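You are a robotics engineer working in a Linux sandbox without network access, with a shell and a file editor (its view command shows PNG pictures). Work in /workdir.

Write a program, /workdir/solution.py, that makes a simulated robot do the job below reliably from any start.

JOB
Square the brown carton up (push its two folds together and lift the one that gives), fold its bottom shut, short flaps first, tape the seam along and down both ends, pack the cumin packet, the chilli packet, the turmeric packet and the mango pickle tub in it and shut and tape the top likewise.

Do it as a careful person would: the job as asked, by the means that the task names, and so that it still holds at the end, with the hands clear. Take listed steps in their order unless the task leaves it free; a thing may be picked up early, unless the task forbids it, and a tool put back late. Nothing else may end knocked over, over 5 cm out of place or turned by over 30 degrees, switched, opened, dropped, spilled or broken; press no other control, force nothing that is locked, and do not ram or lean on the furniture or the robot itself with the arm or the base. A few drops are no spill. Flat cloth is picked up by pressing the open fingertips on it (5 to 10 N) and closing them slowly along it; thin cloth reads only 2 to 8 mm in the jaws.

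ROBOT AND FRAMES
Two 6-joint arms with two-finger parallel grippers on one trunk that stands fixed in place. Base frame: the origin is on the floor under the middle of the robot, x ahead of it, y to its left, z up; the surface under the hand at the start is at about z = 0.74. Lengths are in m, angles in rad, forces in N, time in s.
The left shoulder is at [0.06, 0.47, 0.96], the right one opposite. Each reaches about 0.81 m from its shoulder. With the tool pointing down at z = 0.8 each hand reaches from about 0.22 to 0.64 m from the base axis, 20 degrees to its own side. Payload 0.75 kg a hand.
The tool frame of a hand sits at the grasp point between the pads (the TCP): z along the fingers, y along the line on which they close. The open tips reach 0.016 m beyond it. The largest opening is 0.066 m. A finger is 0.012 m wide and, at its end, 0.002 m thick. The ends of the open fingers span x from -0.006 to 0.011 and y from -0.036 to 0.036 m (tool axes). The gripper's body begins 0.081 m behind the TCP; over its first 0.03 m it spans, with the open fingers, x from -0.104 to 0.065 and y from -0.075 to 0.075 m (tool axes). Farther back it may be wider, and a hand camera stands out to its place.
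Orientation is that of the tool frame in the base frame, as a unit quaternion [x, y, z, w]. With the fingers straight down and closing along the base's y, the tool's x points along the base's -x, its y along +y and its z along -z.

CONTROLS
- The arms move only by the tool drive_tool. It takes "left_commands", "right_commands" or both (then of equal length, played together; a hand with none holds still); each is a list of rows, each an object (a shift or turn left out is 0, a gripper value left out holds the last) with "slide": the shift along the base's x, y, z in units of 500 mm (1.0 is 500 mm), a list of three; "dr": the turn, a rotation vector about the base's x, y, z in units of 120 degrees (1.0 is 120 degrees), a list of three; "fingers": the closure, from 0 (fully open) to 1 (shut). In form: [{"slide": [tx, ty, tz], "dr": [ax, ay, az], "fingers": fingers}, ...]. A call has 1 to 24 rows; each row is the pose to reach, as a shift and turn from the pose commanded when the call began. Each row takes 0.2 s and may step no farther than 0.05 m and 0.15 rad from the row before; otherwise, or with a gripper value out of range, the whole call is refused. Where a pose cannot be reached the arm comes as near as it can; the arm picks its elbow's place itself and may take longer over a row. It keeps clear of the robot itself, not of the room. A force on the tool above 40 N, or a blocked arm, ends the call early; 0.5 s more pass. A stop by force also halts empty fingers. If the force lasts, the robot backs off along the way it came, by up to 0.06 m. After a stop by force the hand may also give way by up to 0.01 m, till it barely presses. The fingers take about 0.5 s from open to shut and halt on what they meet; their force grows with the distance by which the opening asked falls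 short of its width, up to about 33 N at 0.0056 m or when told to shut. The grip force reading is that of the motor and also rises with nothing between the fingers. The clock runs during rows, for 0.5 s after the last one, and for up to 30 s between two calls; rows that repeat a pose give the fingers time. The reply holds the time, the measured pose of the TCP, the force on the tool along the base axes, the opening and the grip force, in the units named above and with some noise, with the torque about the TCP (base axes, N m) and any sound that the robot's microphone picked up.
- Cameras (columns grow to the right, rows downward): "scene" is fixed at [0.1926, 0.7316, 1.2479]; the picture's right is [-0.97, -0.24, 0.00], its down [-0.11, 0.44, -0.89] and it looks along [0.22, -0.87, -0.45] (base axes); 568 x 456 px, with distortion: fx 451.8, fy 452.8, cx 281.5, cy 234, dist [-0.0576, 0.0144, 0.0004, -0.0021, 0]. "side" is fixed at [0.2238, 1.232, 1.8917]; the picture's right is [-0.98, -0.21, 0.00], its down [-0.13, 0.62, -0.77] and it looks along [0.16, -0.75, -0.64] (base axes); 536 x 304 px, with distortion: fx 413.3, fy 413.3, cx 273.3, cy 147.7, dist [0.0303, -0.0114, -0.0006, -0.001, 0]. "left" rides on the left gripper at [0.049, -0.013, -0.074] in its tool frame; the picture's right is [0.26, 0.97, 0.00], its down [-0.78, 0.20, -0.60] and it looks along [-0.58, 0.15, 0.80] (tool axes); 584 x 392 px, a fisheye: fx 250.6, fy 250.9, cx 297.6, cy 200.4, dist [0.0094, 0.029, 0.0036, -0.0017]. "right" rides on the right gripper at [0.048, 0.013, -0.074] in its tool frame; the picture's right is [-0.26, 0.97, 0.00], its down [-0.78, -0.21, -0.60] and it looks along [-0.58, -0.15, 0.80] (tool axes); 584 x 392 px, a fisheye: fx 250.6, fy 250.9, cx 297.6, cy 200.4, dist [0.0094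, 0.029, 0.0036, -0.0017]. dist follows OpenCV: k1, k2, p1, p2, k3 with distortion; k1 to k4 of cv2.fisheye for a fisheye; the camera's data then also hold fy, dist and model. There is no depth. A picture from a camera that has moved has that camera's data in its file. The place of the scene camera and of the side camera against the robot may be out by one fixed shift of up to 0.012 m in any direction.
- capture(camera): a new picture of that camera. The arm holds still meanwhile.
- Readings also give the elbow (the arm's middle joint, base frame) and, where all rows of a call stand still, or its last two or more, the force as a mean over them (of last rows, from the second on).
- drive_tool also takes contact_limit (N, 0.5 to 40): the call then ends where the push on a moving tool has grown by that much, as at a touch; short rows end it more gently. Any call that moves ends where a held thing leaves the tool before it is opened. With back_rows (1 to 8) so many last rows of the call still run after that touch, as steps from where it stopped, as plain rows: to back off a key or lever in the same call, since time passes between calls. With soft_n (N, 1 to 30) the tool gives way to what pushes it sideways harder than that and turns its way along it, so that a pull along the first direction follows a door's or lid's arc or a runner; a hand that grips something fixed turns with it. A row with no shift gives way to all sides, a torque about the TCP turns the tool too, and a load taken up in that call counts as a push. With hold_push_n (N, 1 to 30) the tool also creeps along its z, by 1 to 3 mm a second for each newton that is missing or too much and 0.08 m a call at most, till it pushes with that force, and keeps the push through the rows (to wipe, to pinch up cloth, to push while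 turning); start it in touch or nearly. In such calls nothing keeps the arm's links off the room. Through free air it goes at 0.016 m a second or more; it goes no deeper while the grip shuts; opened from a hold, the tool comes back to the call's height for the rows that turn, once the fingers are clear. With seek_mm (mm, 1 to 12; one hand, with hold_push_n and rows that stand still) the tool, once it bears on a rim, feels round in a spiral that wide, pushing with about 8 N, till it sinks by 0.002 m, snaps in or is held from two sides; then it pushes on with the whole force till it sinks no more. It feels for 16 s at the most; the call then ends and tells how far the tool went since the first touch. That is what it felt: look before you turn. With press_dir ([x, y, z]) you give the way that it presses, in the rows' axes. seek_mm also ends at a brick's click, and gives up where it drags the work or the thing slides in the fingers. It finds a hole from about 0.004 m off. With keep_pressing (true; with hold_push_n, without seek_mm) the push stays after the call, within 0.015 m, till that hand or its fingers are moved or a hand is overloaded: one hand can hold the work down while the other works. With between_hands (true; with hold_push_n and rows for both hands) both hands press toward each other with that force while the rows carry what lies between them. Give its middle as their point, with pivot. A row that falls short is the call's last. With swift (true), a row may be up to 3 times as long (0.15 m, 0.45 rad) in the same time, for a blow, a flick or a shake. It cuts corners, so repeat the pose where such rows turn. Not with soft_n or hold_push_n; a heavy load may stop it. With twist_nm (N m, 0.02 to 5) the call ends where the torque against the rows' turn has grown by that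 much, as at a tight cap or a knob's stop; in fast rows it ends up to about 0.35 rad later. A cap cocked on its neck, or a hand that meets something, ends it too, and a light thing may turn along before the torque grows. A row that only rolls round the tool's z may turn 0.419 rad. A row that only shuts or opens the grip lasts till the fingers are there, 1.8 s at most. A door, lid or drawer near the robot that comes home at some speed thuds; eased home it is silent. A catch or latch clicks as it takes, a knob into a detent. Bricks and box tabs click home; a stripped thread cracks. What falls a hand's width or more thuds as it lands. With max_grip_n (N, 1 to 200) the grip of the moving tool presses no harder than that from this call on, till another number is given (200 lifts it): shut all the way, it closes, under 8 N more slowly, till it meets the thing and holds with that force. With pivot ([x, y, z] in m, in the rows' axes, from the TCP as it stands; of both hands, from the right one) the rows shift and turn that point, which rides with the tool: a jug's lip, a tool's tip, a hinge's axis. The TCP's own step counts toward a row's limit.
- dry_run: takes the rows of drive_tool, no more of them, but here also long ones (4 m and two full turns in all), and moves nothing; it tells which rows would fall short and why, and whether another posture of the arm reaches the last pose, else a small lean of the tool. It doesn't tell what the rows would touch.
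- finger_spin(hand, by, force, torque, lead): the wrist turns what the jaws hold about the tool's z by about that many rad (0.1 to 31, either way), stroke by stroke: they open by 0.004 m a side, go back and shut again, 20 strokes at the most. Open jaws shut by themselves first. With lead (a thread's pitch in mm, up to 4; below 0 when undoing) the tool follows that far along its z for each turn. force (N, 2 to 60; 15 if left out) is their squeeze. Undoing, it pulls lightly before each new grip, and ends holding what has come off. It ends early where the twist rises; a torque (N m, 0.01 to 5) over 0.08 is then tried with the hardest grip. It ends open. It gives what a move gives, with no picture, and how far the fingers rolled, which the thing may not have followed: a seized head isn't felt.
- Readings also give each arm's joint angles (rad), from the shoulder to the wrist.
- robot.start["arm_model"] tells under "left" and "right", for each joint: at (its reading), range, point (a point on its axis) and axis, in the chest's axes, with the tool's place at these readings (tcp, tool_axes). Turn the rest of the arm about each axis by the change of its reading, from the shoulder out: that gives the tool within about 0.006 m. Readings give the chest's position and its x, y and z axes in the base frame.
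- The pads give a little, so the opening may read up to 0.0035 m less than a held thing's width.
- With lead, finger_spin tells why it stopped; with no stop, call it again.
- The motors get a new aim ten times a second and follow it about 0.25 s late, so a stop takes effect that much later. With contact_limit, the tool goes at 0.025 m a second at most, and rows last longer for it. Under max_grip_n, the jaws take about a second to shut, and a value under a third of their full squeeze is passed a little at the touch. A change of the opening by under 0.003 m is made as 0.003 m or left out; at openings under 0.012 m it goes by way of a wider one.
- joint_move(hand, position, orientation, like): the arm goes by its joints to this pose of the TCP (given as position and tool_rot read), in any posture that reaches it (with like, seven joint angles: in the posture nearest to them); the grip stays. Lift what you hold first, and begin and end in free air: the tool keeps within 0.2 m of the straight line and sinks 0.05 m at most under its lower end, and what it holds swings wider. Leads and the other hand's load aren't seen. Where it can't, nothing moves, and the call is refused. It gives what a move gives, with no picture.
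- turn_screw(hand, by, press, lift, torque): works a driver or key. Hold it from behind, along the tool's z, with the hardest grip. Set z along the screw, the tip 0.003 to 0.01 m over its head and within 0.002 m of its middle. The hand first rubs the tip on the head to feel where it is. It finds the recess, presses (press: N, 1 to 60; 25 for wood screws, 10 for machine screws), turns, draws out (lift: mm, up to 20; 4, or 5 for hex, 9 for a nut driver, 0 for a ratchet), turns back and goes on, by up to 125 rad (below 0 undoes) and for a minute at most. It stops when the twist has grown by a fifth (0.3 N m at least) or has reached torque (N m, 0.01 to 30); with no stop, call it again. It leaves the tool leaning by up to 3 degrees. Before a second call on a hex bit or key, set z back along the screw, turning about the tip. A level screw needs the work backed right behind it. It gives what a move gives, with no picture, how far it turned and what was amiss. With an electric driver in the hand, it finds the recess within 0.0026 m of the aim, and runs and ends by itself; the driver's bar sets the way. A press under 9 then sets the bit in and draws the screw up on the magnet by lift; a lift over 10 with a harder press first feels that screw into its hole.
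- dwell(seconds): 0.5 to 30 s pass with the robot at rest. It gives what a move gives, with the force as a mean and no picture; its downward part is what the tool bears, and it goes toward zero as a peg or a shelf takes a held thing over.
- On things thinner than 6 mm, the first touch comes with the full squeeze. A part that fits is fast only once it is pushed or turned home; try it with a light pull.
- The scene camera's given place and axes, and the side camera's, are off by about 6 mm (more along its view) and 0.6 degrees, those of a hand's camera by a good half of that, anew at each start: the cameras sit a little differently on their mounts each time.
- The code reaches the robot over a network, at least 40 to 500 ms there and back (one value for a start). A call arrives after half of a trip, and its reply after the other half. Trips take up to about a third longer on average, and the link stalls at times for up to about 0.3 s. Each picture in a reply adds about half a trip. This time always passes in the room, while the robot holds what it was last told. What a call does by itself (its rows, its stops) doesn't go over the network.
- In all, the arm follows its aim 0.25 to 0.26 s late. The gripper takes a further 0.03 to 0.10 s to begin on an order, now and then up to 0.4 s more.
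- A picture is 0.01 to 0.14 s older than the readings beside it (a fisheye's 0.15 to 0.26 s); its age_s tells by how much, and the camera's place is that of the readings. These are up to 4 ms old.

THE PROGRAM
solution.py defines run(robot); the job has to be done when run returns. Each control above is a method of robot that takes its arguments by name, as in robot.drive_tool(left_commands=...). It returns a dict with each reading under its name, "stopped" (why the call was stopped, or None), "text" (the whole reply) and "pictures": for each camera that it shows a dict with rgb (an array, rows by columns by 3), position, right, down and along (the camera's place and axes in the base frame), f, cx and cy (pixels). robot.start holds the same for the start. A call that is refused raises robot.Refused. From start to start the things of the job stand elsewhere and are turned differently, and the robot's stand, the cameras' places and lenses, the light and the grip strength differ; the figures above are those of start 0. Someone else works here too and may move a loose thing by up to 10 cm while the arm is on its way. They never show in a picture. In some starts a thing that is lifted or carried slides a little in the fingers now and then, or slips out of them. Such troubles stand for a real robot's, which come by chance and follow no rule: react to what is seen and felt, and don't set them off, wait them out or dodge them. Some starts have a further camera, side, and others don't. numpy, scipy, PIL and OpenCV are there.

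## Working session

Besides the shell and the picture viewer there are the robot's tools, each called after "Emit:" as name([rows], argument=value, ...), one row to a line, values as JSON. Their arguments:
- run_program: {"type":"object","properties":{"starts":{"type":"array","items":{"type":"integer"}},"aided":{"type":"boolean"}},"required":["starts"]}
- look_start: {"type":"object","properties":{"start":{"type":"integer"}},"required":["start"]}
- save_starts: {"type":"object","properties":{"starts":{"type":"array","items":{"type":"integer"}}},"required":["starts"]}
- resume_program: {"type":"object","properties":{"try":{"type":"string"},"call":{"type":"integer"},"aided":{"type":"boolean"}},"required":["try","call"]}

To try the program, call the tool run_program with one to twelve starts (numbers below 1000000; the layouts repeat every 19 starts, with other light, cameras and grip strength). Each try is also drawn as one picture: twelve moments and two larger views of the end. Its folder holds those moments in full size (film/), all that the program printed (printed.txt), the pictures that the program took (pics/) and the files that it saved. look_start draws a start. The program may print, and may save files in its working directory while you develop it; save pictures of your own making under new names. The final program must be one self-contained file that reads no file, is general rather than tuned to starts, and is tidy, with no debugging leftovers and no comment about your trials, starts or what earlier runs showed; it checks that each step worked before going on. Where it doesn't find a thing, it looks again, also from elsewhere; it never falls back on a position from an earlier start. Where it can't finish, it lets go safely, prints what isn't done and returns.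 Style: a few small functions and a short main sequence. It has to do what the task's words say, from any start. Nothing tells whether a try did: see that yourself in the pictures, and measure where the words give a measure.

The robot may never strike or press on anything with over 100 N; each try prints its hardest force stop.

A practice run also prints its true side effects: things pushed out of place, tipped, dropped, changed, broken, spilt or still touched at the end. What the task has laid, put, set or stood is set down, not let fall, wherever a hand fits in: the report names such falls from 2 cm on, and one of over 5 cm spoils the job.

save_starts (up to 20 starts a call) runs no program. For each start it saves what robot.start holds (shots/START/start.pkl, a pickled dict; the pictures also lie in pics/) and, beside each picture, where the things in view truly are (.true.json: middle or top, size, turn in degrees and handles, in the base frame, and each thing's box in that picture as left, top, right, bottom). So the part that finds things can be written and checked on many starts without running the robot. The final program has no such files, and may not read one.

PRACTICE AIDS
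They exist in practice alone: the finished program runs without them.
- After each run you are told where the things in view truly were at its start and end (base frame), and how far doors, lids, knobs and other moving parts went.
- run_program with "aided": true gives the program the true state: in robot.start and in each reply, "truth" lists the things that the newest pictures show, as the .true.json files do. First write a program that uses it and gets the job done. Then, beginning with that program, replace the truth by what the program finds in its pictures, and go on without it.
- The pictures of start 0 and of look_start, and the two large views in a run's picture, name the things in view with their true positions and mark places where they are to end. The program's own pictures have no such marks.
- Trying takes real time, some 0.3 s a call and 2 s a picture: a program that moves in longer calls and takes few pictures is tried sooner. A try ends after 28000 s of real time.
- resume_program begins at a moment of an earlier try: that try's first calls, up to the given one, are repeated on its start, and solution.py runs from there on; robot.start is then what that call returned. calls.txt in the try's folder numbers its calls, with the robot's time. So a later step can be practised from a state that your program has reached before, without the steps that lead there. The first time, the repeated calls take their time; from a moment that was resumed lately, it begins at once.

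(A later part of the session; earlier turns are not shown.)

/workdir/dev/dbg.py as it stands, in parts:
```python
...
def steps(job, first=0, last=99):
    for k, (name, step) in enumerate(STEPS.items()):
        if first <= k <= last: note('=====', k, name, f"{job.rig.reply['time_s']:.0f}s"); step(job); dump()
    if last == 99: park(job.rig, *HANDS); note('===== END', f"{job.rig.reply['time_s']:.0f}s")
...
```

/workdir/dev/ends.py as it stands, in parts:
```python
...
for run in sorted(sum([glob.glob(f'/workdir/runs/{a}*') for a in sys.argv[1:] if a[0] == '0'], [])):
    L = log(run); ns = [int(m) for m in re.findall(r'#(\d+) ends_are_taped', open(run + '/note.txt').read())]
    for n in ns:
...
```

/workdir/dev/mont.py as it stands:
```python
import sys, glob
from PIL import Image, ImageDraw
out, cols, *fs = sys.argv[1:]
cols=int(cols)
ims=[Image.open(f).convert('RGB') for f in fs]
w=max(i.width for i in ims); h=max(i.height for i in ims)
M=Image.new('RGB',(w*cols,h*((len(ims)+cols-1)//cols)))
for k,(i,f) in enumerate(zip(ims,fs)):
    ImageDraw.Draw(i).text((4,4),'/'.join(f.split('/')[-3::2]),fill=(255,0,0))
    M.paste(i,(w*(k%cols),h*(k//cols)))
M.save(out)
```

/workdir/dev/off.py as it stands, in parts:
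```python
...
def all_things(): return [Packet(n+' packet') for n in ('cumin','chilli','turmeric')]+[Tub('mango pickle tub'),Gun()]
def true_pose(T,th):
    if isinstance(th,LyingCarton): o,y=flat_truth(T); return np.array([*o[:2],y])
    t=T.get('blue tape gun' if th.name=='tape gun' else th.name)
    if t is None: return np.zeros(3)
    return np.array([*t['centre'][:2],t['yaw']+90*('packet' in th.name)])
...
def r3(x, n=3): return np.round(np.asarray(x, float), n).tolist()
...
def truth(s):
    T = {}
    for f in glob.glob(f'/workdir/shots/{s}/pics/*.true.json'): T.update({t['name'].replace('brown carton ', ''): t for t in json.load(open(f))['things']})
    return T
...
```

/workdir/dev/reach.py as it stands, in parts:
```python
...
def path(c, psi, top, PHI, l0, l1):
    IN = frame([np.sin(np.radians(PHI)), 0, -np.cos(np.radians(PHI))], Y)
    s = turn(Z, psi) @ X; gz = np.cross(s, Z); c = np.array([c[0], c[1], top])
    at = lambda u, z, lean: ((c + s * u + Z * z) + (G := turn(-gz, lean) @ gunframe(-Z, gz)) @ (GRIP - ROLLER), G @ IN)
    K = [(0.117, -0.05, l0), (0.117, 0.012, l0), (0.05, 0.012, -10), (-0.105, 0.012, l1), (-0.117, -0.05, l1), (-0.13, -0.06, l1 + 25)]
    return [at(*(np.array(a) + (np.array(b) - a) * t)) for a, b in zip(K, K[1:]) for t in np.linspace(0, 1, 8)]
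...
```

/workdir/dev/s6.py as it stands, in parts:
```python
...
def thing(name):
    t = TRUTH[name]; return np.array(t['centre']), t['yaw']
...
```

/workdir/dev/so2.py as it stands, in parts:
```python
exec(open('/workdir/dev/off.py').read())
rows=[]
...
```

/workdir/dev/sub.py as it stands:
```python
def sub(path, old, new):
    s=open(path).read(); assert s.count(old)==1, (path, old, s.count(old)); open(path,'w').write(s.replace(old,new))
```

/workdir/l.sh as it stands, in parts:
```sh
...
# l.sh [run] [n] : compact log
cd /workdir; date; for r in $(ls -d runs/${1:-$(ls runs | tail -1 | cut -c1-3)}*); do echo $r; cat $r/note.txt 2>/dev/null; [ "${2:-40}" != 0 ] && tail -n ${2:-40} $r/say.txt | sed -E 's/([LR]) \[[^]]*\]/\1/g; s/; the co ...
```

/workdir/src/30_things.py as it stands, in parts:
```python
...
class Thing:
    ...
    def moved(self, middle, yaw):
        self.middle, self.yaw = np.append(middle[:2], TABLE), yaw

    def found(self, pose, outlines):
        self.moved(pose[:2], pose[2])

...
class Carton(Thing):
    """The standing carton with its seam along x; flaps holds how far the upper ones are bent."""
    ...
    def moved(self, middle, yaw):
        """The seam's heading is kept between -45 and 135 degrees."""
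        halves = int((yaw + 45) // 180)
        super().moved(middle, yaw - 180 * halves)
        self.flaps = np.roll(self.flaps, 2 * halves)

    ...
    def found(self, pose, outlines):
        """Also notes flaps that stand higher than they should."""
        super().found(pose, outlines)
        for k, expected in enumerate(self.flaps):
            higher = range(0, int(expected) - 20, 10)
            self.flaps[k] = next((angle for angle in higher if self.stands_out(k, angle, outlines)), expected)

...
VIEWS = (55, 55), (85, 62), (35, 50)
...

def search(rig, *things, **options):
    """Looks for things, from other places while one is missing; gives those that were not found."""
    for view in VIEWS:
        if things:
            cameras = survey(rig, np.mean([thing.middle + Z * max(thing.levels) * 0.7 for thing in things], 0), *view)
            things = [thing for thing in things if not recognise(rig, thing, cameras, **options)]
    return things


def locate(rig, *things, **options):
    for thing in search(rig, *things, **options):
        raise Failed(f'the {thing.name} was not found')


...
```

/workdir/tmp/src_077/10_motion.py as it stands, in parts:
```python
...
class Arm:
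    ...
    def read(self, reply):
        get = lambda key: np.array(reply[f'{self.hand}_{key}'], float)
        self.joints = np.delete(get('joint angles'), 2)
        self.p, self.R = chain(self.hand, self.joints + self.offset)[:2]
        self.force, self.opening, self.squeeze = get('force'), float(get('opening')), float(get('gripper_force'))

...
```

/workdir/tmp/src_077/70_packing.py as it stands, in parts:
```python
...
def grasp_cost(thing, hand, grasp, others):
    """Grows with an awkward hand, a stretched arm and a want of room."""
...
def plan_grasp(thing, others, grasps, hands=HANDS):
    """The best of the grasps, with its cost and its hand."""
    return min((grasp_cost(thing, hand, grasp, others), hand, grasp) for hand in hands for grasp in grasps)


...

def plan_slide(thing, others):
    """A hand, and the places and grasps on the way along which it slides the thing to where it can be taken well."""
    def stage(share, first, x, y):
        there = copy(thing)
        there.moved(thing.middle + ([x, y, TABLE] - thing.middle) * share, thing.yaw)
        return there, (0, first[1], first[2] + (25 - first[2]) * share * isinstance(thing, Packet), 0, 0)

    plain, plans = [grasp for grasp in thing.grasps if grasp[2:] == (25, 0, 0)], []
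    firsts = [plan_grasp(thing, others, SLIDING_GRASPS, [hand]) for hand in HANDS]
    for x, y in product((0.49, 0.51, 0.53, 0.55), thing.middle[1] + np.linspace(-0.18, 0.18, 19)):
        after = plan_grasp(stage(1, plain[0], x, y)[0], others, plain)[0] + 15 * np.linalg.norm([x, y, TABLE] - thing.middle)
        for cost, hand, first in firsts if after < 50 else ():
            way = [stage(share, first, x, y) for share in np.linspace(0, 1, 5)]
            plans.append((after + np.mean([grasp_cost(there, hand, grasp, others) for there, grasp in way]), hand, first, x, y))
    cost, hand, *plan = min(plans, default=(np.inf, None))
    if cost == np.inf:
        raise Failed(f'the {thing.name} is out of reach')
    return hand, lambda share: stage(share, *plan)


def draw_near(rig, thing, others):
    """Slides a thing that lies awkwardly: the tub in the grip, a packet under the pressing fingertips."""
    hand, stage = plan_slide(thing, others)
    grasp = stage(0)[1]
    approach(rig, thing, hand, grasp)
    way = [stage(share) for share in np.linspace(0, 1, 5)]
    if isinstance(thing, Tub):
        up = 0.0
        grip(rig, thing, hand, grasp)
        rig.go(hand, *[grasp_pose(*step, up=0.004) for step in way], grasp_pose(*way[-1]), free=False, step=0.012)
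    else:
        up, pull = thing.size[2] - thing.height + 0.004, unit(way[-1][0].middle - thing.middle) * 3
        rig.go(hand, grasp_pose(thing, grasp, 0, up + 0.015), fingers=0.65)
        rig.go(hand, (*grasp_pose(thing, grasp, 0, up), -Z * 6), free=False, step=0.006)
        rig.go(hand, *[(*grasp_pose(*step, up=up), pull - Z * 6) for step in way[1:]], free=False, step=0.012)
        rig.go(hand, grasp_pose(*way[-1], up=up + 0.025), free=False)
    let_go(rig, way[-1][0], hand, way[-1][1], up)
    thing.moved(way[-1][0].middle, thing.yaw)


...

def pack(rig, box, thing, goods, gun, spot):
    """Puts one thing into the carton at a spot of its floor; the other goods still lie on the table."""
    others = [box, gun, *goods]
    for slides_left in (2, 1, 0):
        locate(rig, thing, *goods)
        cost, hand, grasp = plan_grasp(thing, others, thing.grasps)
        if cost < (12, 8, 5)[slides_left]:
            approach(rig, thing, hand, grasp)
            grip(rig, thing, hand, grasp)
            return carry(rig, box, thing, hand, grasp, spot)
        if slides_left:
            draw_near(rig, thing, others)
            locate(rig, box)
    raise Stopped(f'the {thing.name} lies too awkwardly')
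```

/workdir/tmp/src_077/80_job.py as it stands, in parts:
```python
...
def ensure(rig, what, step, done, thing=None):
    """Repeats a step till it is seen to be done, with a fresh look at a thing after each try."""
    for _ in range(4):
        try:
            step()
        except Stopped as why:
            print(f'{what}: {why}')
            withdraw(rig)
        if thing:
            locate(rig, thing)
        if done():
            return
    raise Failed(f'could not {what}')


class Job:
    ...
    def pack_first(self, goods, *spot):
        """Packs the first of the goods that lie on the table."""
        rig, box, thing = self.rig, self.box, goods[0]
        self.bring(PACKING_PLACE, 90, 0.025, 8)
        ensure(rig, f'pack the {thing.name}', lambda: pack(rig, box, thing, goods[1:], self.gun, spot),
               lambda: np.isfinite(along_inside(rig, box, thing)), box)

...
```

```bash
cd /workdir; python3 - <<'E'
exec(open('/workdir/dev/sub.py').read())
sub('src/70_packing.py','''def plan_slide(thing, others):
    """A hand, and the places and grasps on the way along which it slides the thing to where it can be taken well."""''','''def plan_slide(thing, others, leftmost):
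    """A hand, and the places and grasps on the way along which it slides the thing to where it can be taken well."""''')
sub('src/70_packing.py','''    for x, y in product((0.49, 0.51, 0.53, 0.55), thing.middle[1] + np.linspace(-0.18, 0.18, 19)):
''','''    sideways = np.unique(np.minimum(thing.middle[1] + np.linspace(-0.18, 0.18, 19), leftmost))
    for x, y in product((0.49, 0.51, 0.53, 0.55), sideways):
''')
sub('src/70_packing.py','def draw_near(rig, thing, others):','def draw_near(rig, thing, others, leftmost):')
sub('src/70_packing.py','plan_slide(thing, others)\n','plan_slide(thing, others, leftmost)\n')
sub('src/70_packing.py','''def pack(rig, box, thing, goods, gun, spot):
    """Puts one thing into the carton at a spot of its floor; the other goods still lie on the table."""''','''def pack(rig, box, thing, goods, gun, spot, leftmost):
    """Puts one thing into the carton at a spot of its floor; the other goods still lie on the table.

    leftmost is as far as the thing may be slid toward the table's edge."""''')
sub('src/70_packing.py','draw_near(rig, thing, others)\n','draw_near(rig, thing, others, leftmost)\n')
sub('src/80_job.py','''        rig, box, thing = self.rig, self.box, goods[0]
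''','''        rig, box, thing, leftmost = self.rig, self.box, goods[0], self.home.middle[1] + 0.435
''')
sub('src/80_job.py','goods[1:], self.gun, spot)','goods[1:], self.gun, spot, leftmost)')
E
cat > dev/pl.py <<'E'
exec(open('/workdir/dev/off.py').read())
for s in map(int,sys.argv[1:]):
    T=truth(s); th=all_things()
    for t in th: p=true_pose(T,t); t.moved(p[:2],p[2])
    gun=th[-1]; gy=gun.middle[1]; gun.middle=gun.middle-Y*0.03
    box=Carton([0.305,0],90,True); out=f'{s} edge {gy+0.475:.2f}:'
    for k,t0 in enumerate(th[:4]):
        others=[box,gun,*th[k+1:4]]
        for lim in (gy+0.435,):
            t=copy(t0); out+=f' | {t.name[:3]} {r3(t.middle[:2],2)},{t.yaw:.0f}'
            for left in (2,1,0):
                cost,hand,g=plan_grasp(t,others,t.grasps); out+=f' {hand[0]}{min(cost,99):.0f}'
                if cost<(12,8,5)[left]: break
                if left:
                    try: h,stage=plan_slide(t,others,lim)
                    except Failed: out+=' OUT'; break
                    c=max(grasp_cost(a,h,b,others) for a,b in map(stage,np.linspace(0,1,5)))
                    t=stage(1)[0]; out+=f' >{h[0]}{min(c,99):.0f}{r3(t.middle[:2],2)}'
                else: out+=' AWKWARD'
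    print(out.replace(', ',','),flush=True)
E
time (python3 dev/pl.py 0 1 2 3 4 5 6 7 8 > tmp/a.txt & python3 dev/pl.py 9 10 11 12 13 14 15 16 17 18 > tmp/b.txt; wait); cat tmp/a.txt tmp/b.txt
```

```text
0 edge 0.20: | cum [0.51,0.16],191 l0 | chi [0.58,0.05],11 l5 >l0[0.53,0.11] l0 | tur [0.56,-0.06],1 r8 >r2[0.53,-0.08] r1 | man [0.59,-0.14],-7 r0
1 edge 0.21: | cum [0.58,0.12],3 l1 | chi [0.58,0.04],1 l7 >l1[0.53,0.1] l0 | tur [0.58,-0.05],-3 r16 >r4[0.53,-0.07] r2 | man [0.58,-0.14],-76 r0
2 edge 0.26: | cum [0.58,0.19],124 l0 | chi [0.58,0.09],1 l5 >l0[0.55,0.11] l0 | tur [0.57,0.0],-80 l10 >l2[0.53,0.08] l0 | man [0.56,-0.1],163 r0
3 edge 0.21: | cum [0.61,0.12],26 l4 | chi [0.61,0.04],0 l19 >l4[0.55,0.12] l0 | tur [0.61,-0.04],6 r27 >r4[0.55,-0.1] r0 | man [0.64,-0.13],52 r10 >r1[0.55,-0.13] r0
4 edge 0.21: | cum [0.57,0.15],-49 l0 | chi [0.57,0.03],6 l6 >l1[0.53,0.09] l0 | tur [0.54,-0.05],3 r2 | man [0.61,-0.13],177 r1
5 edge 0.20: | cum [0.6,0.14],31 l3 | chi [0.58,0.06],7 l5 | tur [0.59,-0.03],-25 l99 >r1[0.53,-0.11] r1 | man [0.6,-0.15],-28 r0
6 edge 0.31: | cum [0.66,0.21],3 l2 | chi [0.62,0.14],-7 l1 | tur [0.59,0.01],-83 l28 >l4[0.53,0.09] l0 | man [0.58,0.29],81 l0
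7 edge 0.47: | cum [0.66,0.27],264 l4 | chi [0.57,0.19],-25 l0 | tur [0.64,0.06],197 l99 >l4[0.55,0.15] l0 | man [0.63,-0.11],52 r14 >r1[0.55,-0.11] r0
8 edge 0.47: | cum [0.58,0.07],3 l3 | chi [0.58,-0.01],1 r27 >l7[0.53,0.09] l0 | tur [0.58,-0.1],-3 r1 | man [0.65,-0.18],30 r3
9 edge 0.22: | cum [0.65,0.13],-15 l5 | chi [0.53,0.05],80 l3 | tur [0.63,-0.06],-16 l99 >r8[0.53,-0.12] r0 | man [0.65,-0.15],-9 r11 >r1[0.55,-0.15] r0
10 edge 0.22: | cum [0.52,0.13],131 l0 | chi [0.58,0.02],-2 l7 >l1[0.53,0.08] l0 | tur [0.6,-0.07],9 r3 | man [0.62,-0.2],-1 r0
11 edge 0.21: | cum [0.63,0.13],-75 l4 | chi [0.58,0.04],1 l7 >l1[0.53,0.1] l0 | tur [0.56,-0.05],257 r2 | man [0.63,-0.16],100 r1
12 edge 0.21: | cum [0.63,0.13],217 l19 >l0[0.55,0.17] l0 | chi [0.58,0.04],1 l7 >l1[0.53,0.1] l0 | tur [0.62,-0.05],-32 l99 >r16[0.51,0.01] l3 | man [0.59,-0.15],-133 r0
13 edge 0.47: | cum [0.61,0.2],268 l2 | chi [0.58,0.09],1 l3 | tur [0.55,-0.01],-80 l8 >l2[0.53,0.09] l0 | man [0.59,-0.1],-104 r0
14 edge 0.47: | cum [0.62,0.15],213 l4 | chi [0.62,0.05],11 l99 >l4[0.55,0.13] l0 | tur [0.61,-0.04],10 r33 >r14[0.53,-0.08] r0 | man [0.62,-0.12],-177 r3
15 edge 0.21: | cum [0.56,0.14],269 l1 | chi [0.58,0.04],1 l7 >l1[0.53,0.1] l0 | tur [0.61,-0.05],180 r11 >r2[0.55,-0.11] r0 | man [0.64,-0.19],93 r0
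16 edge 0.22: | cum [0.64,0.12],168 l5 | chi [0.58,0.04],1 l7 >l1[0.53,0.1] l0 | tur [0.61,-0.04],188 r14 >r3[0.55,-0.1] r0 | man [0.65,-0.18],16 r3
17 edge 0.47: | cum [0.61,0.12],258 l6 >l0[0.53,0.14] l0 | chi [0.58,0.04],1 l7 >l1[0.53,0.1] l0 | tur [0.58,-0.05],-3 r5 >r1[0.53,-0.09] r0 | man [0.64,-0.13],-22 r13 >r1[0.55,-0.13] r0
18 edge 0.16: | cum [0.58,0.11],69 l4 | chi [0.58,-0.01],1 r16 >r3[0.53,-0.07] r1 | tur [0.56,-0.17],-82 r5 | man [0.63,-0.18],-35 r0
real	0m13.640s
user	0m24.880s
sys	0m0.064s
```

```bash
cd /workdir; sed -i 's/middle\[1\] + 0.435/middle[1] + 0.425/' src/80_job.py; cat > dev/pl2.py <<'E'
exec(open('/workdir/dev/off.py').read())
T=truth(18); th=all_things()
for t in th: p=true_pose(T,t); t.moved(p[:2],p[2])
gun=th[-1]; gy=gun.middle[1]; gun.middle=gun.middle-Y*0.03
for bx,by,yaw in ((0.305,0,90),(0.315,0.01,95),(0.32,0.0,85),(0.30,-0.015,95)):
  box=Carton([bx,by],yaw,True); others=[box,gun,*th[1:4]]; t=th[0]
  out=f'{plan_grasp(t,others,t.grasps)}'
  for lim in (1,gy+0.425):
    h,stage=plan_slide(t,others,lim); t2=stage(1)[0]
    out+=f'  lim {lim:.2f} {h} {stage(0)[1]} -> {r3(t2.middle)} {plan_grasp(t2,others,t.grasps)[0]:.1f} way {max(grasp_cost(a,h,b,others) for a,b in map(stage,np.linspace(0,1,5))):.1f}'
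  print(out)
E
python3 dev/pl2.py; cat dev/dbg.py; cat dev/aid.py; cat dev/x3b.py; cat dev/f4.py
```

```text
(np.float64(3.950747998479886), 'left', (0.016, 180, 25, 12, 10))  lim 1.00 left (0, 260, 25, 0, 0) -> [0.53, 0.167, 0.74] 0.3 way 0.0  lim 0.11 left (0, 260, 25, 0, 0) -> [0.51, 0.108, 0.74] 0.7 way 7.3
(np.float64(3.950747998479886), 'left', (0.016, 180, 25, 12, 10))  lim 1.00 left (0, 260, 25, 0, 0) -> [0.53, 0.167, 0.74] 0.3 way 0.0  lim 0.11 left (0, 260, 25, 0, 0) -> [0.51, 0.108, 0.74] 0.7 way 11.6
(np.float64(3.950747998479886), 'left', (0.016, 180, 25, 12, 10))  lim 1.00 left (0, 260, 25, 0, 0) -> [0.53, 0.167, 0.74] 0.3 way 0.0  lim 0.11 left (0, 260, 25, 0, 0) -> [0.53, 0.108, 0.74] 1.3 way 13.1
(np.float64(3.950747998479886), 'left', (0.016, 180, 25, 12, 10))  lim 1.00 left (0, 260, 25, 0, 0) -> [0.51, 0.127, 0.74] 0.3 way 0.0  lim 0.11 left (0, 260, 25, 0, 0) -> [0.51, 0.108, 0.74] 0.7 way 0.1
# ---- development logging (never part of the final program)
import pickle, traceback, sys, base64
def say(*a):
    with open('say.txt', 'a') as f: print(*a, file=f)
def note(*a):
    say(*a)
    with open("note.txt", "a") as f: print(f'#{NCALL[0]}', *a, file=f)
def r3(x, n=3): return np.round(np.asarray(x, float), n).tolist()
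def ri(x): return str(np.int32(np.round(x)).tolist()).replace(' ', '')
RIG = []; JOB = []; LOG = []; TRUTH = {}; NCALL = [0]; MEMO = {}
def _note(o):
    for t in o.get('truth') or []: TRUTH[t['name'].replace('brown carton ', '')] = dict(t, n=NCALL[0])
def flaps(): return ' '.join(f"{''.join(w[0] for w in k.split()[:2])}={v['now']:.0f}" for k, v in sorted(TRUTH.items()) if 'now' in v and v['n'] >= NCALL[0] - 1 and abs(v['now']) > 3.5 and abs(v['now'] - 90) > 3.5 and k not in ('back wall', 'right wall'))
def tline():
    c = TRUTH.get('brown carton')
    return f"C{ri(np.array(c['centre']) * 1000)} {c['yaw']:.0f} {c.get('tilt')} " + flaps() if c else ''
class Spy:
    def __init__(s, robot): s.r = robot; s.start = robot.start; s.Refused = robot.Refused; _note(robot.start)
    def __getattr__(s, name):
        def call(**kw):
            o = getattr(s.r, name)(**kw); NCALL[0] += 1; _note(o)
            LOG.append(dict(n=NCALL[0], name=name, kw=kw, o={k: v for k, v in o.items() if k not in ('pictures', 'truth')}, pic=(o.get('pictures') or {}).get(kw.get('camera')), cam=kw.get('camera'), bias=RIG[0].bias, TRUTH=dict(TRUTH)))
            return o
        return call
_follow = Rig.follow
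def _logged(s, paths, fingers={}, free=True, **options):
    aims = {h: v[-1] for h, v in paths.items()}; n0 = len(s.heard); fr = sys._getframe(1)
    while fr.f_code.co_name in ('move', 'go', 'travel', 'roll', 'f2'): fr = fr.f_back
    try: _follow(s, paths, fingers, free, **options)
    finally:
        line = f"#{NCALL[0]} {s.reply['time_s']:.0f}s {fr.f_code.co_name}"
        for h, (p, R, *_) in aims.items():
            a = s.arm[h]; line += f" {h[0].upper()}{ri(p * 1000)} e{ri((a.p - p) * 1000)} {np.degrees(np.linalg.norm(rotvec(a.R @ R.T))):.0f}d F{ri(a.force)} o{a.opening*1000:.0f}"
        _state(s); say(line, tline(), s.heard[n0:], s.reply['stopped'] or '')
        if s.heard[n0:] or s.reply['stopped']: note(fr.f_code.co_name, s.heard[n0:], s.reply['stopped'] or '')
Rig.follow = _logged
def _state(rig):
    if not LOG: return
    LOG[-1]['state'] = {h: dict(a.__dict__) for h, a in rig.arm.items()}; MEMO['bias'] = rig.bias, rig.certainty; MEMO['whites'] = rig.whites
    MEMO['job'] = {k: (type(v).__name__, v.__dict__) for k, v in JOB[0].__dict__.items() if isinstance(v, Thing)}
    LOG[-1]['memo'] = pickle.dumps(MEMO)
def true_pose(th):
    get = lambda k: TRUTH[k] if k in TRUTH and TRUTH[k]['n'] >= NCALL[0] - 1 else None
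    if isinstance(th, LyingCarton):
        t = get('brown carton'); return t and [*t['centre'][:2], t['yaw'] + 90]
    if isinstance(th, Carton):
        f, b, t = get('brown carton'), get('back wall'), get('inside')
        if f and b: return [*(np.array(f['centre']) + b['centre'])[:2] / 2, f['yaw']]
        return t and [*t['top'][:2], t['yaw']]
    t = get('blue tape gun' if th.name == 'tape gun' else th.name)
    return t and [*t['centre'][:2], t['yaw'] + 90 * ('packet' in th.name)]
SC = []; _rough, _fit, _rec = rough_pose, fit, recognise
def rough_pose(*a): o = _rough(*a); SC.append(o[0]); return o
def fit(*a, **k):
    o = _fit(*a, **k); SC.append(o[1])
    if k.get('learn'): note('calibrated', r3(o[0]), r3(o[1], 2), *[ri(RIG[0].bias[BIAS[h]] * np.repeat([1000, 57.3, 57.3, 57.3], 3)) for h in HANDS])
    return o
def recognise(rig, th, cams, *a, **k):
    SC.clear(); m0, y0 = th.middle, th.yaw; ok = _rec(rig, th, cams, *a, **k); t = true_pose(th); _state(rig)
    note(th.name.split()[0], 'ok' if ok else 'NOT FOUND', r3(SC, 2), ri([*th.middle[:2] * 1000, th.yaw]), 'vs expected', ri([*(th.middle - m0)[:2] * 1000, (th.yaw - y0 + 90) % 180 - 90]),
         'err ' + ri([*(th.middle[:2] - t[:2]) * 1000, (th.yaw - t[2] + 90) % 180 - 90]) if t else '', ri(th.flaps) if hasattr(th, 'flaps') else '', ri(th.corner) if hasattr(th, 'corner') else '', flaps() if th.name == 'carton' else '')
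    return ok
def _wrap(name):
    f = globals()[name]
    def g(*a, **k): o = f(*a, **k); note(name, o); return o
    globals()[name] = g
for _n in ('along_inside', 'seam_is_taped', 'ends_are_taped'): _wrap(_n)
def steps(job, first=0, last=99):
    for k, (name, step) in enumerate(STEPS.items()):
        if first <= k <= last: note('=====', k, name, f"{job.rig.reply['time_s']:.0f}s"); step(job); dump()
    if last == 99: park(job.rig, *HANDS); note('===== END', f"{job.rig.reply['time_s']:.0f}s")
def dump(): pickle.dump(LOG, open('log.pkl', 'wb'))
def run(robot):
    RESUME = RESUMES and robot.start.get('time_s', 1) > 0 and RESUMES[min(RESUMES, key=lambda t: abs(t - robot.start['time_s']))]
    if RESUME: NCALL[0] = RESUME[0]
    rig = Rig(Spy(robot)); RIG.append(rig); job = Job(rig); JOB.append(job)
    if RESUME:
        st, memo, truth = pickle.loads(base64.b64decode(RESUME[1]))
        MEMO.update(pickle.loads(memo))
        for k, v in truth.items(): TRUTH.setdefault(k, v)
        for h, d in st.items(): rig.arm[h].__dict__.update(d)
        rig.bias, rig.certainty = MEMO['bias']; rig.whites = MEMO.get('whites', rig.whites)
        for k, (cls, d) in MEMO['job'].items(): o = object.__new__(globals()[cls]); o.__dict__.update(d); setattr(job, k, o)
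        if 'left_position' in robot.start: rig.take(robot.start)
    try: trial(job)
    except Exception as e: note('EXC', repr(e), [f.name for f in traceback.extract_tb(e.__traceback__)][2:]); print(repr(e))
    dump()
def true_roller(T, R):
    t = T['blue tape gun']; c, h = np.array(t['centre']), np.array(t['handles'][0])
    d, v, x = unit(c - h), unit([0.094, 0.017, 0]), np.zeros(2)
    def axes(x): return R @ turn(Z, x[0]) @ HOLD.T @ turn(Y, x[1])
    for _ in range(6):
        f = axes(x) @ v; J = np.column_stack([(axes(x + e) @ v - f) for e in np.eye(2)]); x = x + np.linalg.lstsq(J, d - f, rcond=None)[0]
    G = axes(x); true_roller.pry = x
    return c + G @ ROLLER, G
def true_seat(T, arm):
    p, G = true_roller(T, arm.R); g = (arm.R @ HOLD.T).T @ G; G = arm.R @ HOLD.T @ turn(Y, np.degrees(np.arctan2(-g[2, 0], g[0, 0])))
    s = ROLLER + G.T @ (arm.p - p) - GRIP
    return np.degrees(np.arctan2(-g[2, 0], g[0, 0])), s[0], s[2]
_sight = sight_gun
def sight_gun(rig, gun):
    SC.clear(); ok = _sight(rig, gun); _state(rig); t = ''
    if TRUTH.get('blue tape gun', {}).get('n', -1) >= NCALL[0] - 1:
        d, a, b = true_seat(TRUTH, rig.arm['right']); tip = gun.hold.T @ (ROLLER - gun.grip) - (turn(Y, -d) @ HOLD).T @ (ROLLER - GRIP - [a, 0, b])
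        t = f"true {ri([d, a * 1000, b * 1000])} roller err {ri(gun.hold @ tip * 1000)}"
    note('SIGHT', r3(max(SC), 2), 'seen', ri([np.degrees(rotvec(HOLD @ gun.hold.T)[1]), *(gun.grip - GRIP)[::2] * 1000]), t)
    return ok
_ts = tape_shows; TS = []
def tape_shows(*a): o = _ts(*a); TS.append(o); return o
def _w(name):
    f = globals()[name]
    def g(*a): TS.clear(); o = f(*a); note('  contrast', r3(TS, 2)); return o
    globals()[name] = g
_w('seam_is_taped'); _w('ends_are_taped')
def trial(job):
    steps(job, 0, 1); rig, box, gun = job.rig, job.box, job.gun
    for k in range(3):
        try: tape_seam(rig, box, gun, job.home); note('WHOLE', box.taped)
        except Stopped as why: note('STOP', why); withdraw(rig)
        dump(); locate(rig, box)
        if k == 0: ends_are_taped(rig, box)
```

```bash
cd /workdir; grep -l "===== 2" runs/*/note.txt | wc -l;  grep -l "===== END" runs/*/note.txt | wc -l; grep -H "left the tool" runs/*/note.txt runs/077*/printed.txt | sed 's/runs\///; s/\/note.txt//; s/; the commanded.*//; s/stopped in row//' | cut -c1-150; echo; grep -H "SIGHT" runs/0[67]*/note.txt | awk '{ if ($0 ~ /true \[-?[0-9]+,-?[1-9][0-9]/ ) print }' | sed 's/runs\///; s/\/note.txt//' | cut -c1-120 | head -40
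```

```text
73
31
059_start2:#193 take_gun   13 (right hand): the held thing left the tool
060_start8:#225 place   3 (left hand): the held thing left the tool
061_start105:#174 put_gun  thud  5 (right hand): the held thing left the tool
061_start109:#309 pick   1 (right hand): the held thing left the tool
066_start245:#596 take_gun   12 (right hand): the held thing left the tool
073_start245:#273 put_gun   1 (right hand): the held thing left the tool
073_start245:#273 STOP  1 (right hand): the held thing left the tool
074_start248:#550 take_gun   9 (right hand): the held thing left the tool
077_start270/printed.txt:tape the seam:  10 (right hand): the held thing left the tool

062_start216:#158 SIGHT 0.91 seen [2,-7,3] true [2,-11,-1] roller err [-4,0,-4]
062_start218:#167 SIGHT 0.93 seen [11,-10,-1] true [11,-11,-4] roller err [-1,0,-1]
066_start230:#558 SIGHT 0.92 seen [-5,-9,6] true [-5,-11,5] roller err [-2,0,-1]
066_start241:#306 SIGHT 0.82 seen [-8,-7,6] true [-11,-10,16] roller err [-3,0,0]
066_start241:#312 SIGHT 0.56 seen [-8,-7,6] true [-12,-14,16] roller err [-7,0,-3]
069_start228:#168 SIGHT 0.96 seen [6,-7,-6] true [7,-10,-5]
069_start228:#175 SIGHT 0.87 seen [9,-10,-5] true [11,-12,-6]
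069_start228:#182 SIGHT 0.77 seen [7,-13,-3] true [10,-17,-7]
074_start248:#159 SIGHT 0.61 seen [5,-10,1] true [5,-10,2] roller err [0,0,0]
074_start248:#582 SIGHT 0.99 seen [5,-11,1] true [4,-12,0] roller err [-1,0,-2]
074_start248:#629 SIGHT 0.92 seen [6,-13,1] true [7,-12,-1] roller err [0,0,0]
076_start248:#582 SIGHT 0.83 seen [10,-10,1] true [10,-10,0] roller err [0,0,-1]
076_start248:#632 SIGHT 0.87 seen [10,-4,-5] true [10,-11,0] roller err [-8,0,3]
```

```bash
cd /workdir; for r in runs/077*; do echo $r $(wc -l < $r/calls.txt) $(cat $r/printed.txt | sed 's/; the commanded pose is now the measured one//' | cut -c1-220); done;  ls runs/077_start266/pics/*.png | awk -F/ '{print $4}' | sed 's/.png//' | tr '\n' ' ' | cut -c330-; echo; for a in "059_start2 193" "066_start245 596" "074_start248 550" "061_start105 174" "073_start245 273"; do set -- $a; echo "-- $a"; grep -A5 "^#$2 .*left the tool" runs/$1/note.txt | cut -c1-150; done
```

```text
runs/077_start259 123 Stopped: could not fold the short flaps. Not done: fold the bottom shut, tape the bottom, turn the carton over, pack the goods, fold the top shut, tape the top, put the tape gun back.
runs/077_start260 493
runs/077_start261 532 pack the chilli packet: the chilli packet is not where it was
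runs/077_start262 125 Stopped: could not fold the short flaps. Not done: fold the bottom shut, tape the bottom, turn the carton over, pack the goods, fold the top shut, tape the top, put the tape gun back.
runs/077_start263 506
runs/077_start264 544 tape the seam: the tape gun does not sit well in the hand
runs/077_start265 264 fold the first long flap: stopped in row 6 (right hand): the arm was blocked Stopped: the cumin packet was not found. Not done: pack the goods, fold the top shut, tape the top, put the tape gun back.
runs/077_start266 539 tape the seam: stopped in row 6 (right hand): the force on the tool passed its limit at 46 N (the readings are from after the stop)
runs/077_start267 491
runs/077_start268 505 pack the turmeric packet: the turmeric packet is not where it was
runs/077_start269 516
runs/077_start270 176 tape the seam: stopped in row 10 (right hand): the held thing left the tool Stopped: the tape gun was not found. Not done: tape the bottom, turn the carton over, pack the goods, fold the top shut, tape the top, put the tape gun back.
ft 143_right 155_left 156_right 167_left 168_right 170_left 171_right 176_right 188_left 194_left 209_left 210_right 218_left 219_right 223_right 235_left 243_left 260_left 271_left 272_right 274_left 276_left 277_right 292_left 293_right 295_left 305_left 306_right 308_left 309_right 313_left 336_left 337_right 339_left 340_right 351_left 352_right 354_left 355_right 359_left 367_left 368_right 370_left 371_right 376_left 398_left 399_right 401_left 402_right 404_left 405_right 407_left 408_right 410_left 411_right 415_left 417_left 426_left 427_right 429_left 430_right 434_right 449_left 450_right 453_left 454_right 456_left 457_right 461_right 478_left 479_right 481_left 482_right 489_left 490_right 507_left 508_right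 519_left 520_right 529_left 530_right 532_left 533_right 538_right 549_left 558_left 574_left 585_left 586_right 588_left 590_left 591_right 593_left 594_right 

-- 059_start2 193
#193 take_gun  stopped in row 13 (right hand): the held thing left the tool; the commanded pose is now the measured one
#199 carton ok [0.96, 0.92] [326,6,-25] vs expected [0,-2,0] err [-3,4,0] [90,90,90,90]  
#202 is_taped False
#205 tape ok [0.84, 0.91] [397,-243,4] vs expected [-20,-2,2] err [-4,3,1]   
#209 tape ok [0.89, 0.66] [395,-242,5] vs expected [-2,1,0] err [-6,4,2]   
#226 tape_far_end  rip 
-- 066_start245 596
#596 take_gun  stopped in row 12 (right hand): the held thing left the tool; the commanded pose is now the measured one
#602 carton ok [0.95, 0.98] [394,15,-24] vs expected [0,0,0] err [1,-1,1] [90,90,90,90]  
#605 tape ok [0.79, 0.92] [410,-284,-1] vs expected [-4,-11,0] err [-3,-3,1]   
#609 tape ok [0.93, 0.58] [408,-286,-2] vs expected [-2,-2,-2] err [-5,-5,0]   
#620 SIGHT 1.0 seen [3,-2,4] true [3,0,6] roller err [2,0,3]
#623 tape_far_end  rip, rip 
-- 074_start248 550
#550 take_gun  stopped in row 9 (right hand): the held thing left the tool; the commanded pose is now the measured one
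#556 carton ok [0.95, 0.98] [397,16,-22] vs expected [0,-3,0] err [5,1,1] [90,90,90,90]  
#559 tape ok [0.75, 0.84] [423,-279,4] vs expected [4,-7,1] err [2,-1,0]   
#563 tape ok [0.88, 0.57] [414,-282,5] vs expected [-9,-3,1] err [-7,-4,1]   
#574 SIGHT 0.94 seen [0,-5,0] true [-1,-6,4] roller err [0,0,3]
#577 tape_far_end  rip, rip 
-- 061_start105 174
#174 put_gun  thud stopped in row 5 (right hand): the held thing left the tool; the commanded pose is now the measured one
#180 carton ok [0.92, 0.98] [325,11,-19] vs expected [0,6,0] err [11,-1,0] [90,90,90,90]  
#183 tape NOT FOUND [0.28, 0.0] [420,-291,-2] vs expected [0,0,0] err [55,41,9]   
#186 tape NOT FOUND [0.31, 0.0] [420,-291,-2] vs expected [0,0,0]    
#189 tape NOT FOUND [0.29, 0.16] [420,-291,-2] vs expected [0,0,0] err [55,41,9]   
#189 EXC Failed('the tape gun was not found') ['steps', 'tape_bottom', 'tape', 'ensure', '<lambda>', 'tape_seam', 'locate']
-- 073_start245 273
#273 put_gun  stopped in row 1 (right hand): the held thing left the tool; the commanded pose is now the measured one
#273 STOP stopped in row 1 (right hand): the held thing left the tool; the commanded pose is now the measured one
#279 carton ok [0.95, 0.91] [331,18,-19] vs expected [1,3,0] err [0,-1,-1] [90,90,90,90]  
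```

```bash
cd /workdir; ls runs/077_start264/pics/*.png | awk -F/ '{print $4}' | sed 's/.png//' | tr '\n' ' ' | cut -c330-; python3 dev/mont.py tmp/m.png 3 runs/077_start266/pics/{176_right,188_left,194_left,209_left,210_right,219_right}.png
```

```text
ft 142_right 154_left 155_right 166_left 167_right 169_left 170_right 175_right 187_left 195_left 213_left 223_left 224_right 226_left 228_left 229_right 245_left 246_right 248_left 259_left 260_right 262_left 263_right 267_left 276_left 277_right 279_left 280_right 284_left 307_left 308_right 310_left 311_right 322_left 323_right 325_left 326_right 330_left 338_left 339_right 341_left 342_right 347_left 369_left 370_right 372_left 373_right 375_left 376_right 378_left 379_right 381_left 382_right 386_right 402_left 403_right 405_left 406_right 408_left 409_right 414_right 422_left 423_right 425_left 426_right 430_right 447_left 448_right 450_left 451_right 459_left 460_right 477_left 478_right 488_left 489_right 499_left 500_right 502_left 503_right 507_right 519_left 524_left 537_left 538_right 540_left 541_right 546_right 557_left 564_left 580_left 591_left 592_right 594_left 596_left 597_right 599_left 600_right 
```

View /workdir/tmp/m.png

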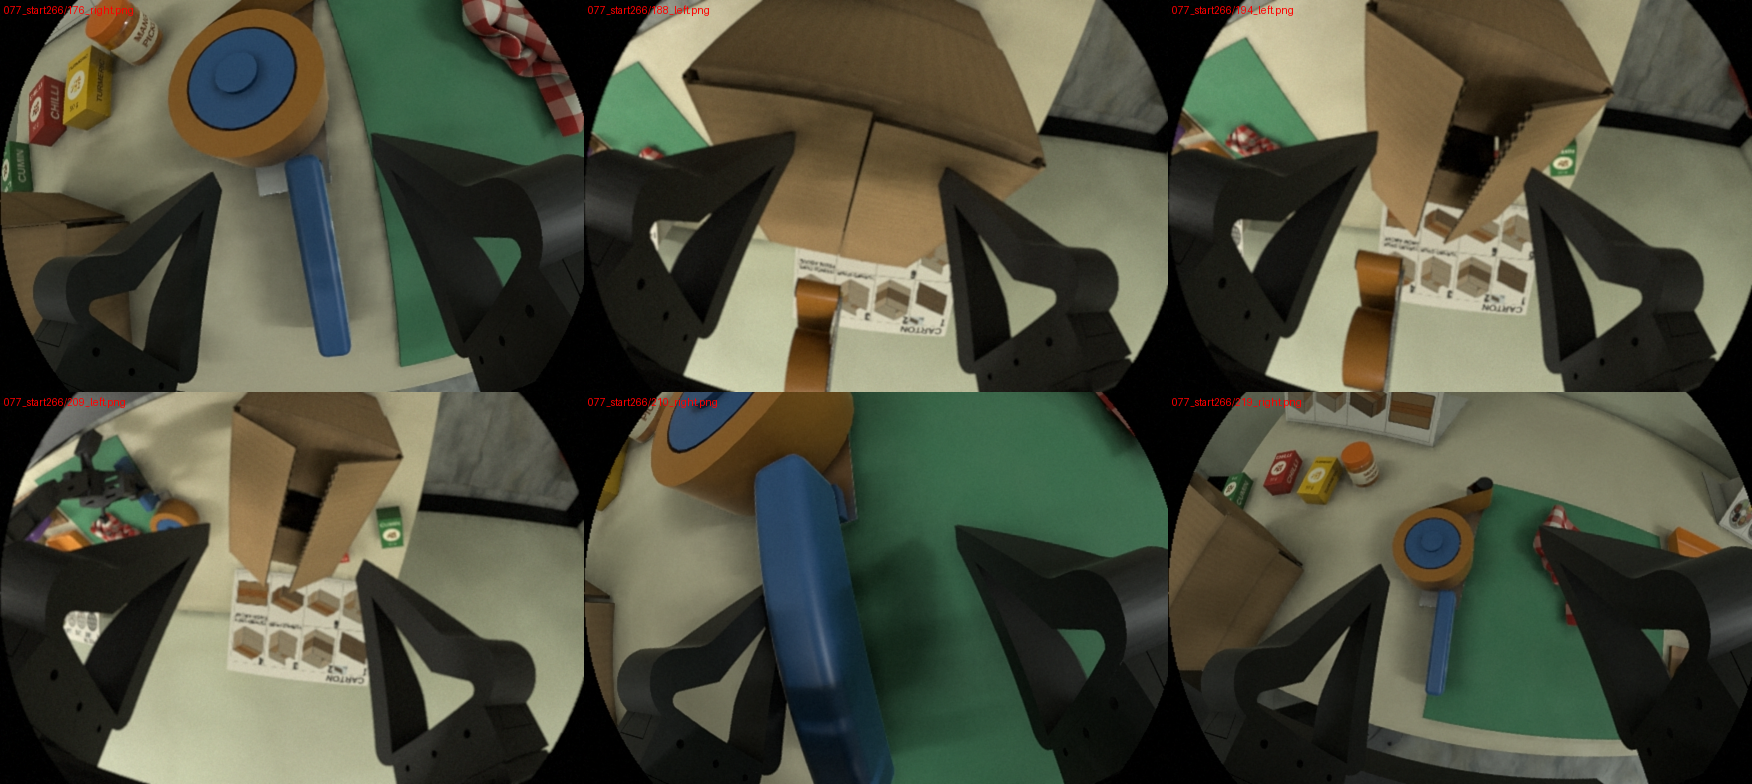

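```bash
cd /workdir; python3 - <<'E'
import glob,os,re
for s in (260,263,267):
    fs=sorted(glob.glob(f'runs/077_start{s}/pics/*.png')); n=[os.path.basename(f)[:-4] for f in fs]
    print(s,[x for x in n if 165<int(x[:3])<230])
E
python3 dev/mont.py tmp/m.png 3 runs/077_start264/pics/{187_left,213_left,507_right,519_left,524_left,557_left}.png
```

```text
260 ['174_left', '175_right', '185_left', '186_right', '188_left', '189_right', '194_right', '206_left', '215_left']
263 ['166_right', '168_left', '169_right', '174_right', '186_left', '194_left', '211_left', '222_left', '223_right', '225_left', '227_left', '228_right']
267 ['170_right', '182_left', '190_left', '208_left', '219_left', '220_right', '222_left', '224_left', '225_right']
```

View /workdir/tmp/m.png

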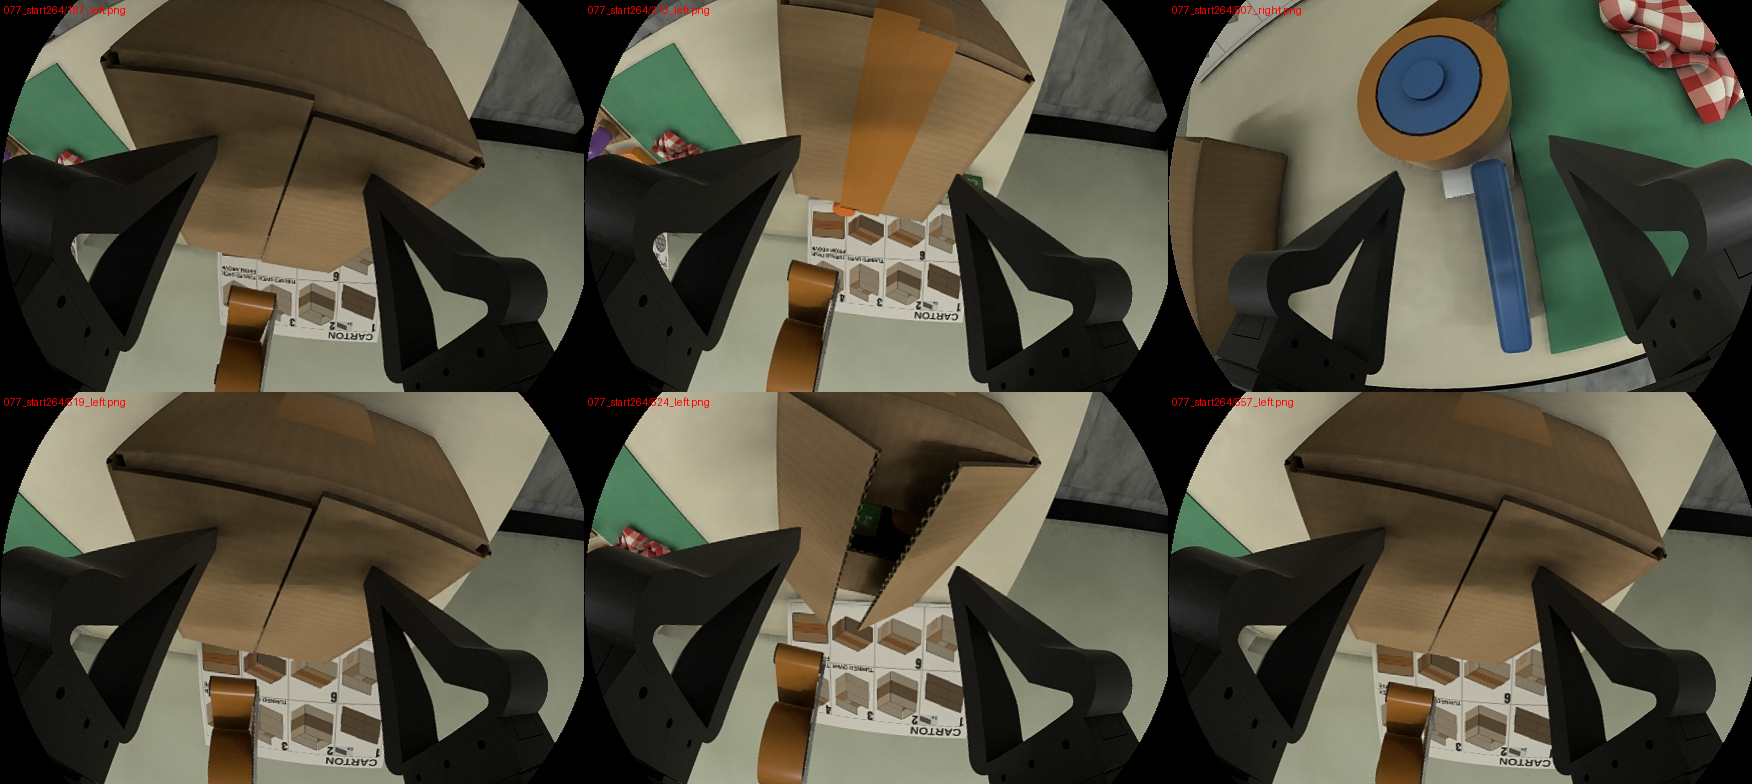

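```bash
cd /workdir; python3 - <<'E'
exec(open('/workdir/dev/sub.py').read())
sub('src/30_things.py','''def search(rig, *things, **options):
    """Looks for things, from other places while one is missing; gives those that were not found."""
    for view in VIEWS:
''','''def search(rig, *things, first=0, **options):
    """Looks for things, from other places while one is missing; gives those that were not found."""
    for view in VIEWS[first:] + VIEWS[:first]:
''')
sub('src/80_job.py','''    """Repeats a step till it is seen to be done, with a fresh look at a thing after each try."""
    for _ in range(4):
''','''    """Repeats a step till it is seen to be done, with a fresh look at a thing after each try, at last from elsewhere."""
    for view in (0, 0, 1, 0):
''')
sub('src/80_job.py','locate(rig, thing)\n','locate(rig, thing, first=view)\n')
E
cat > dev/g1.py <<'E'
def trial(job): steps(job, 0, 2)
E
./mk.sh dev/x3b.py dev/g1.py
```

```text
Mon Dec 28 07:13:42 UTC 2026
```

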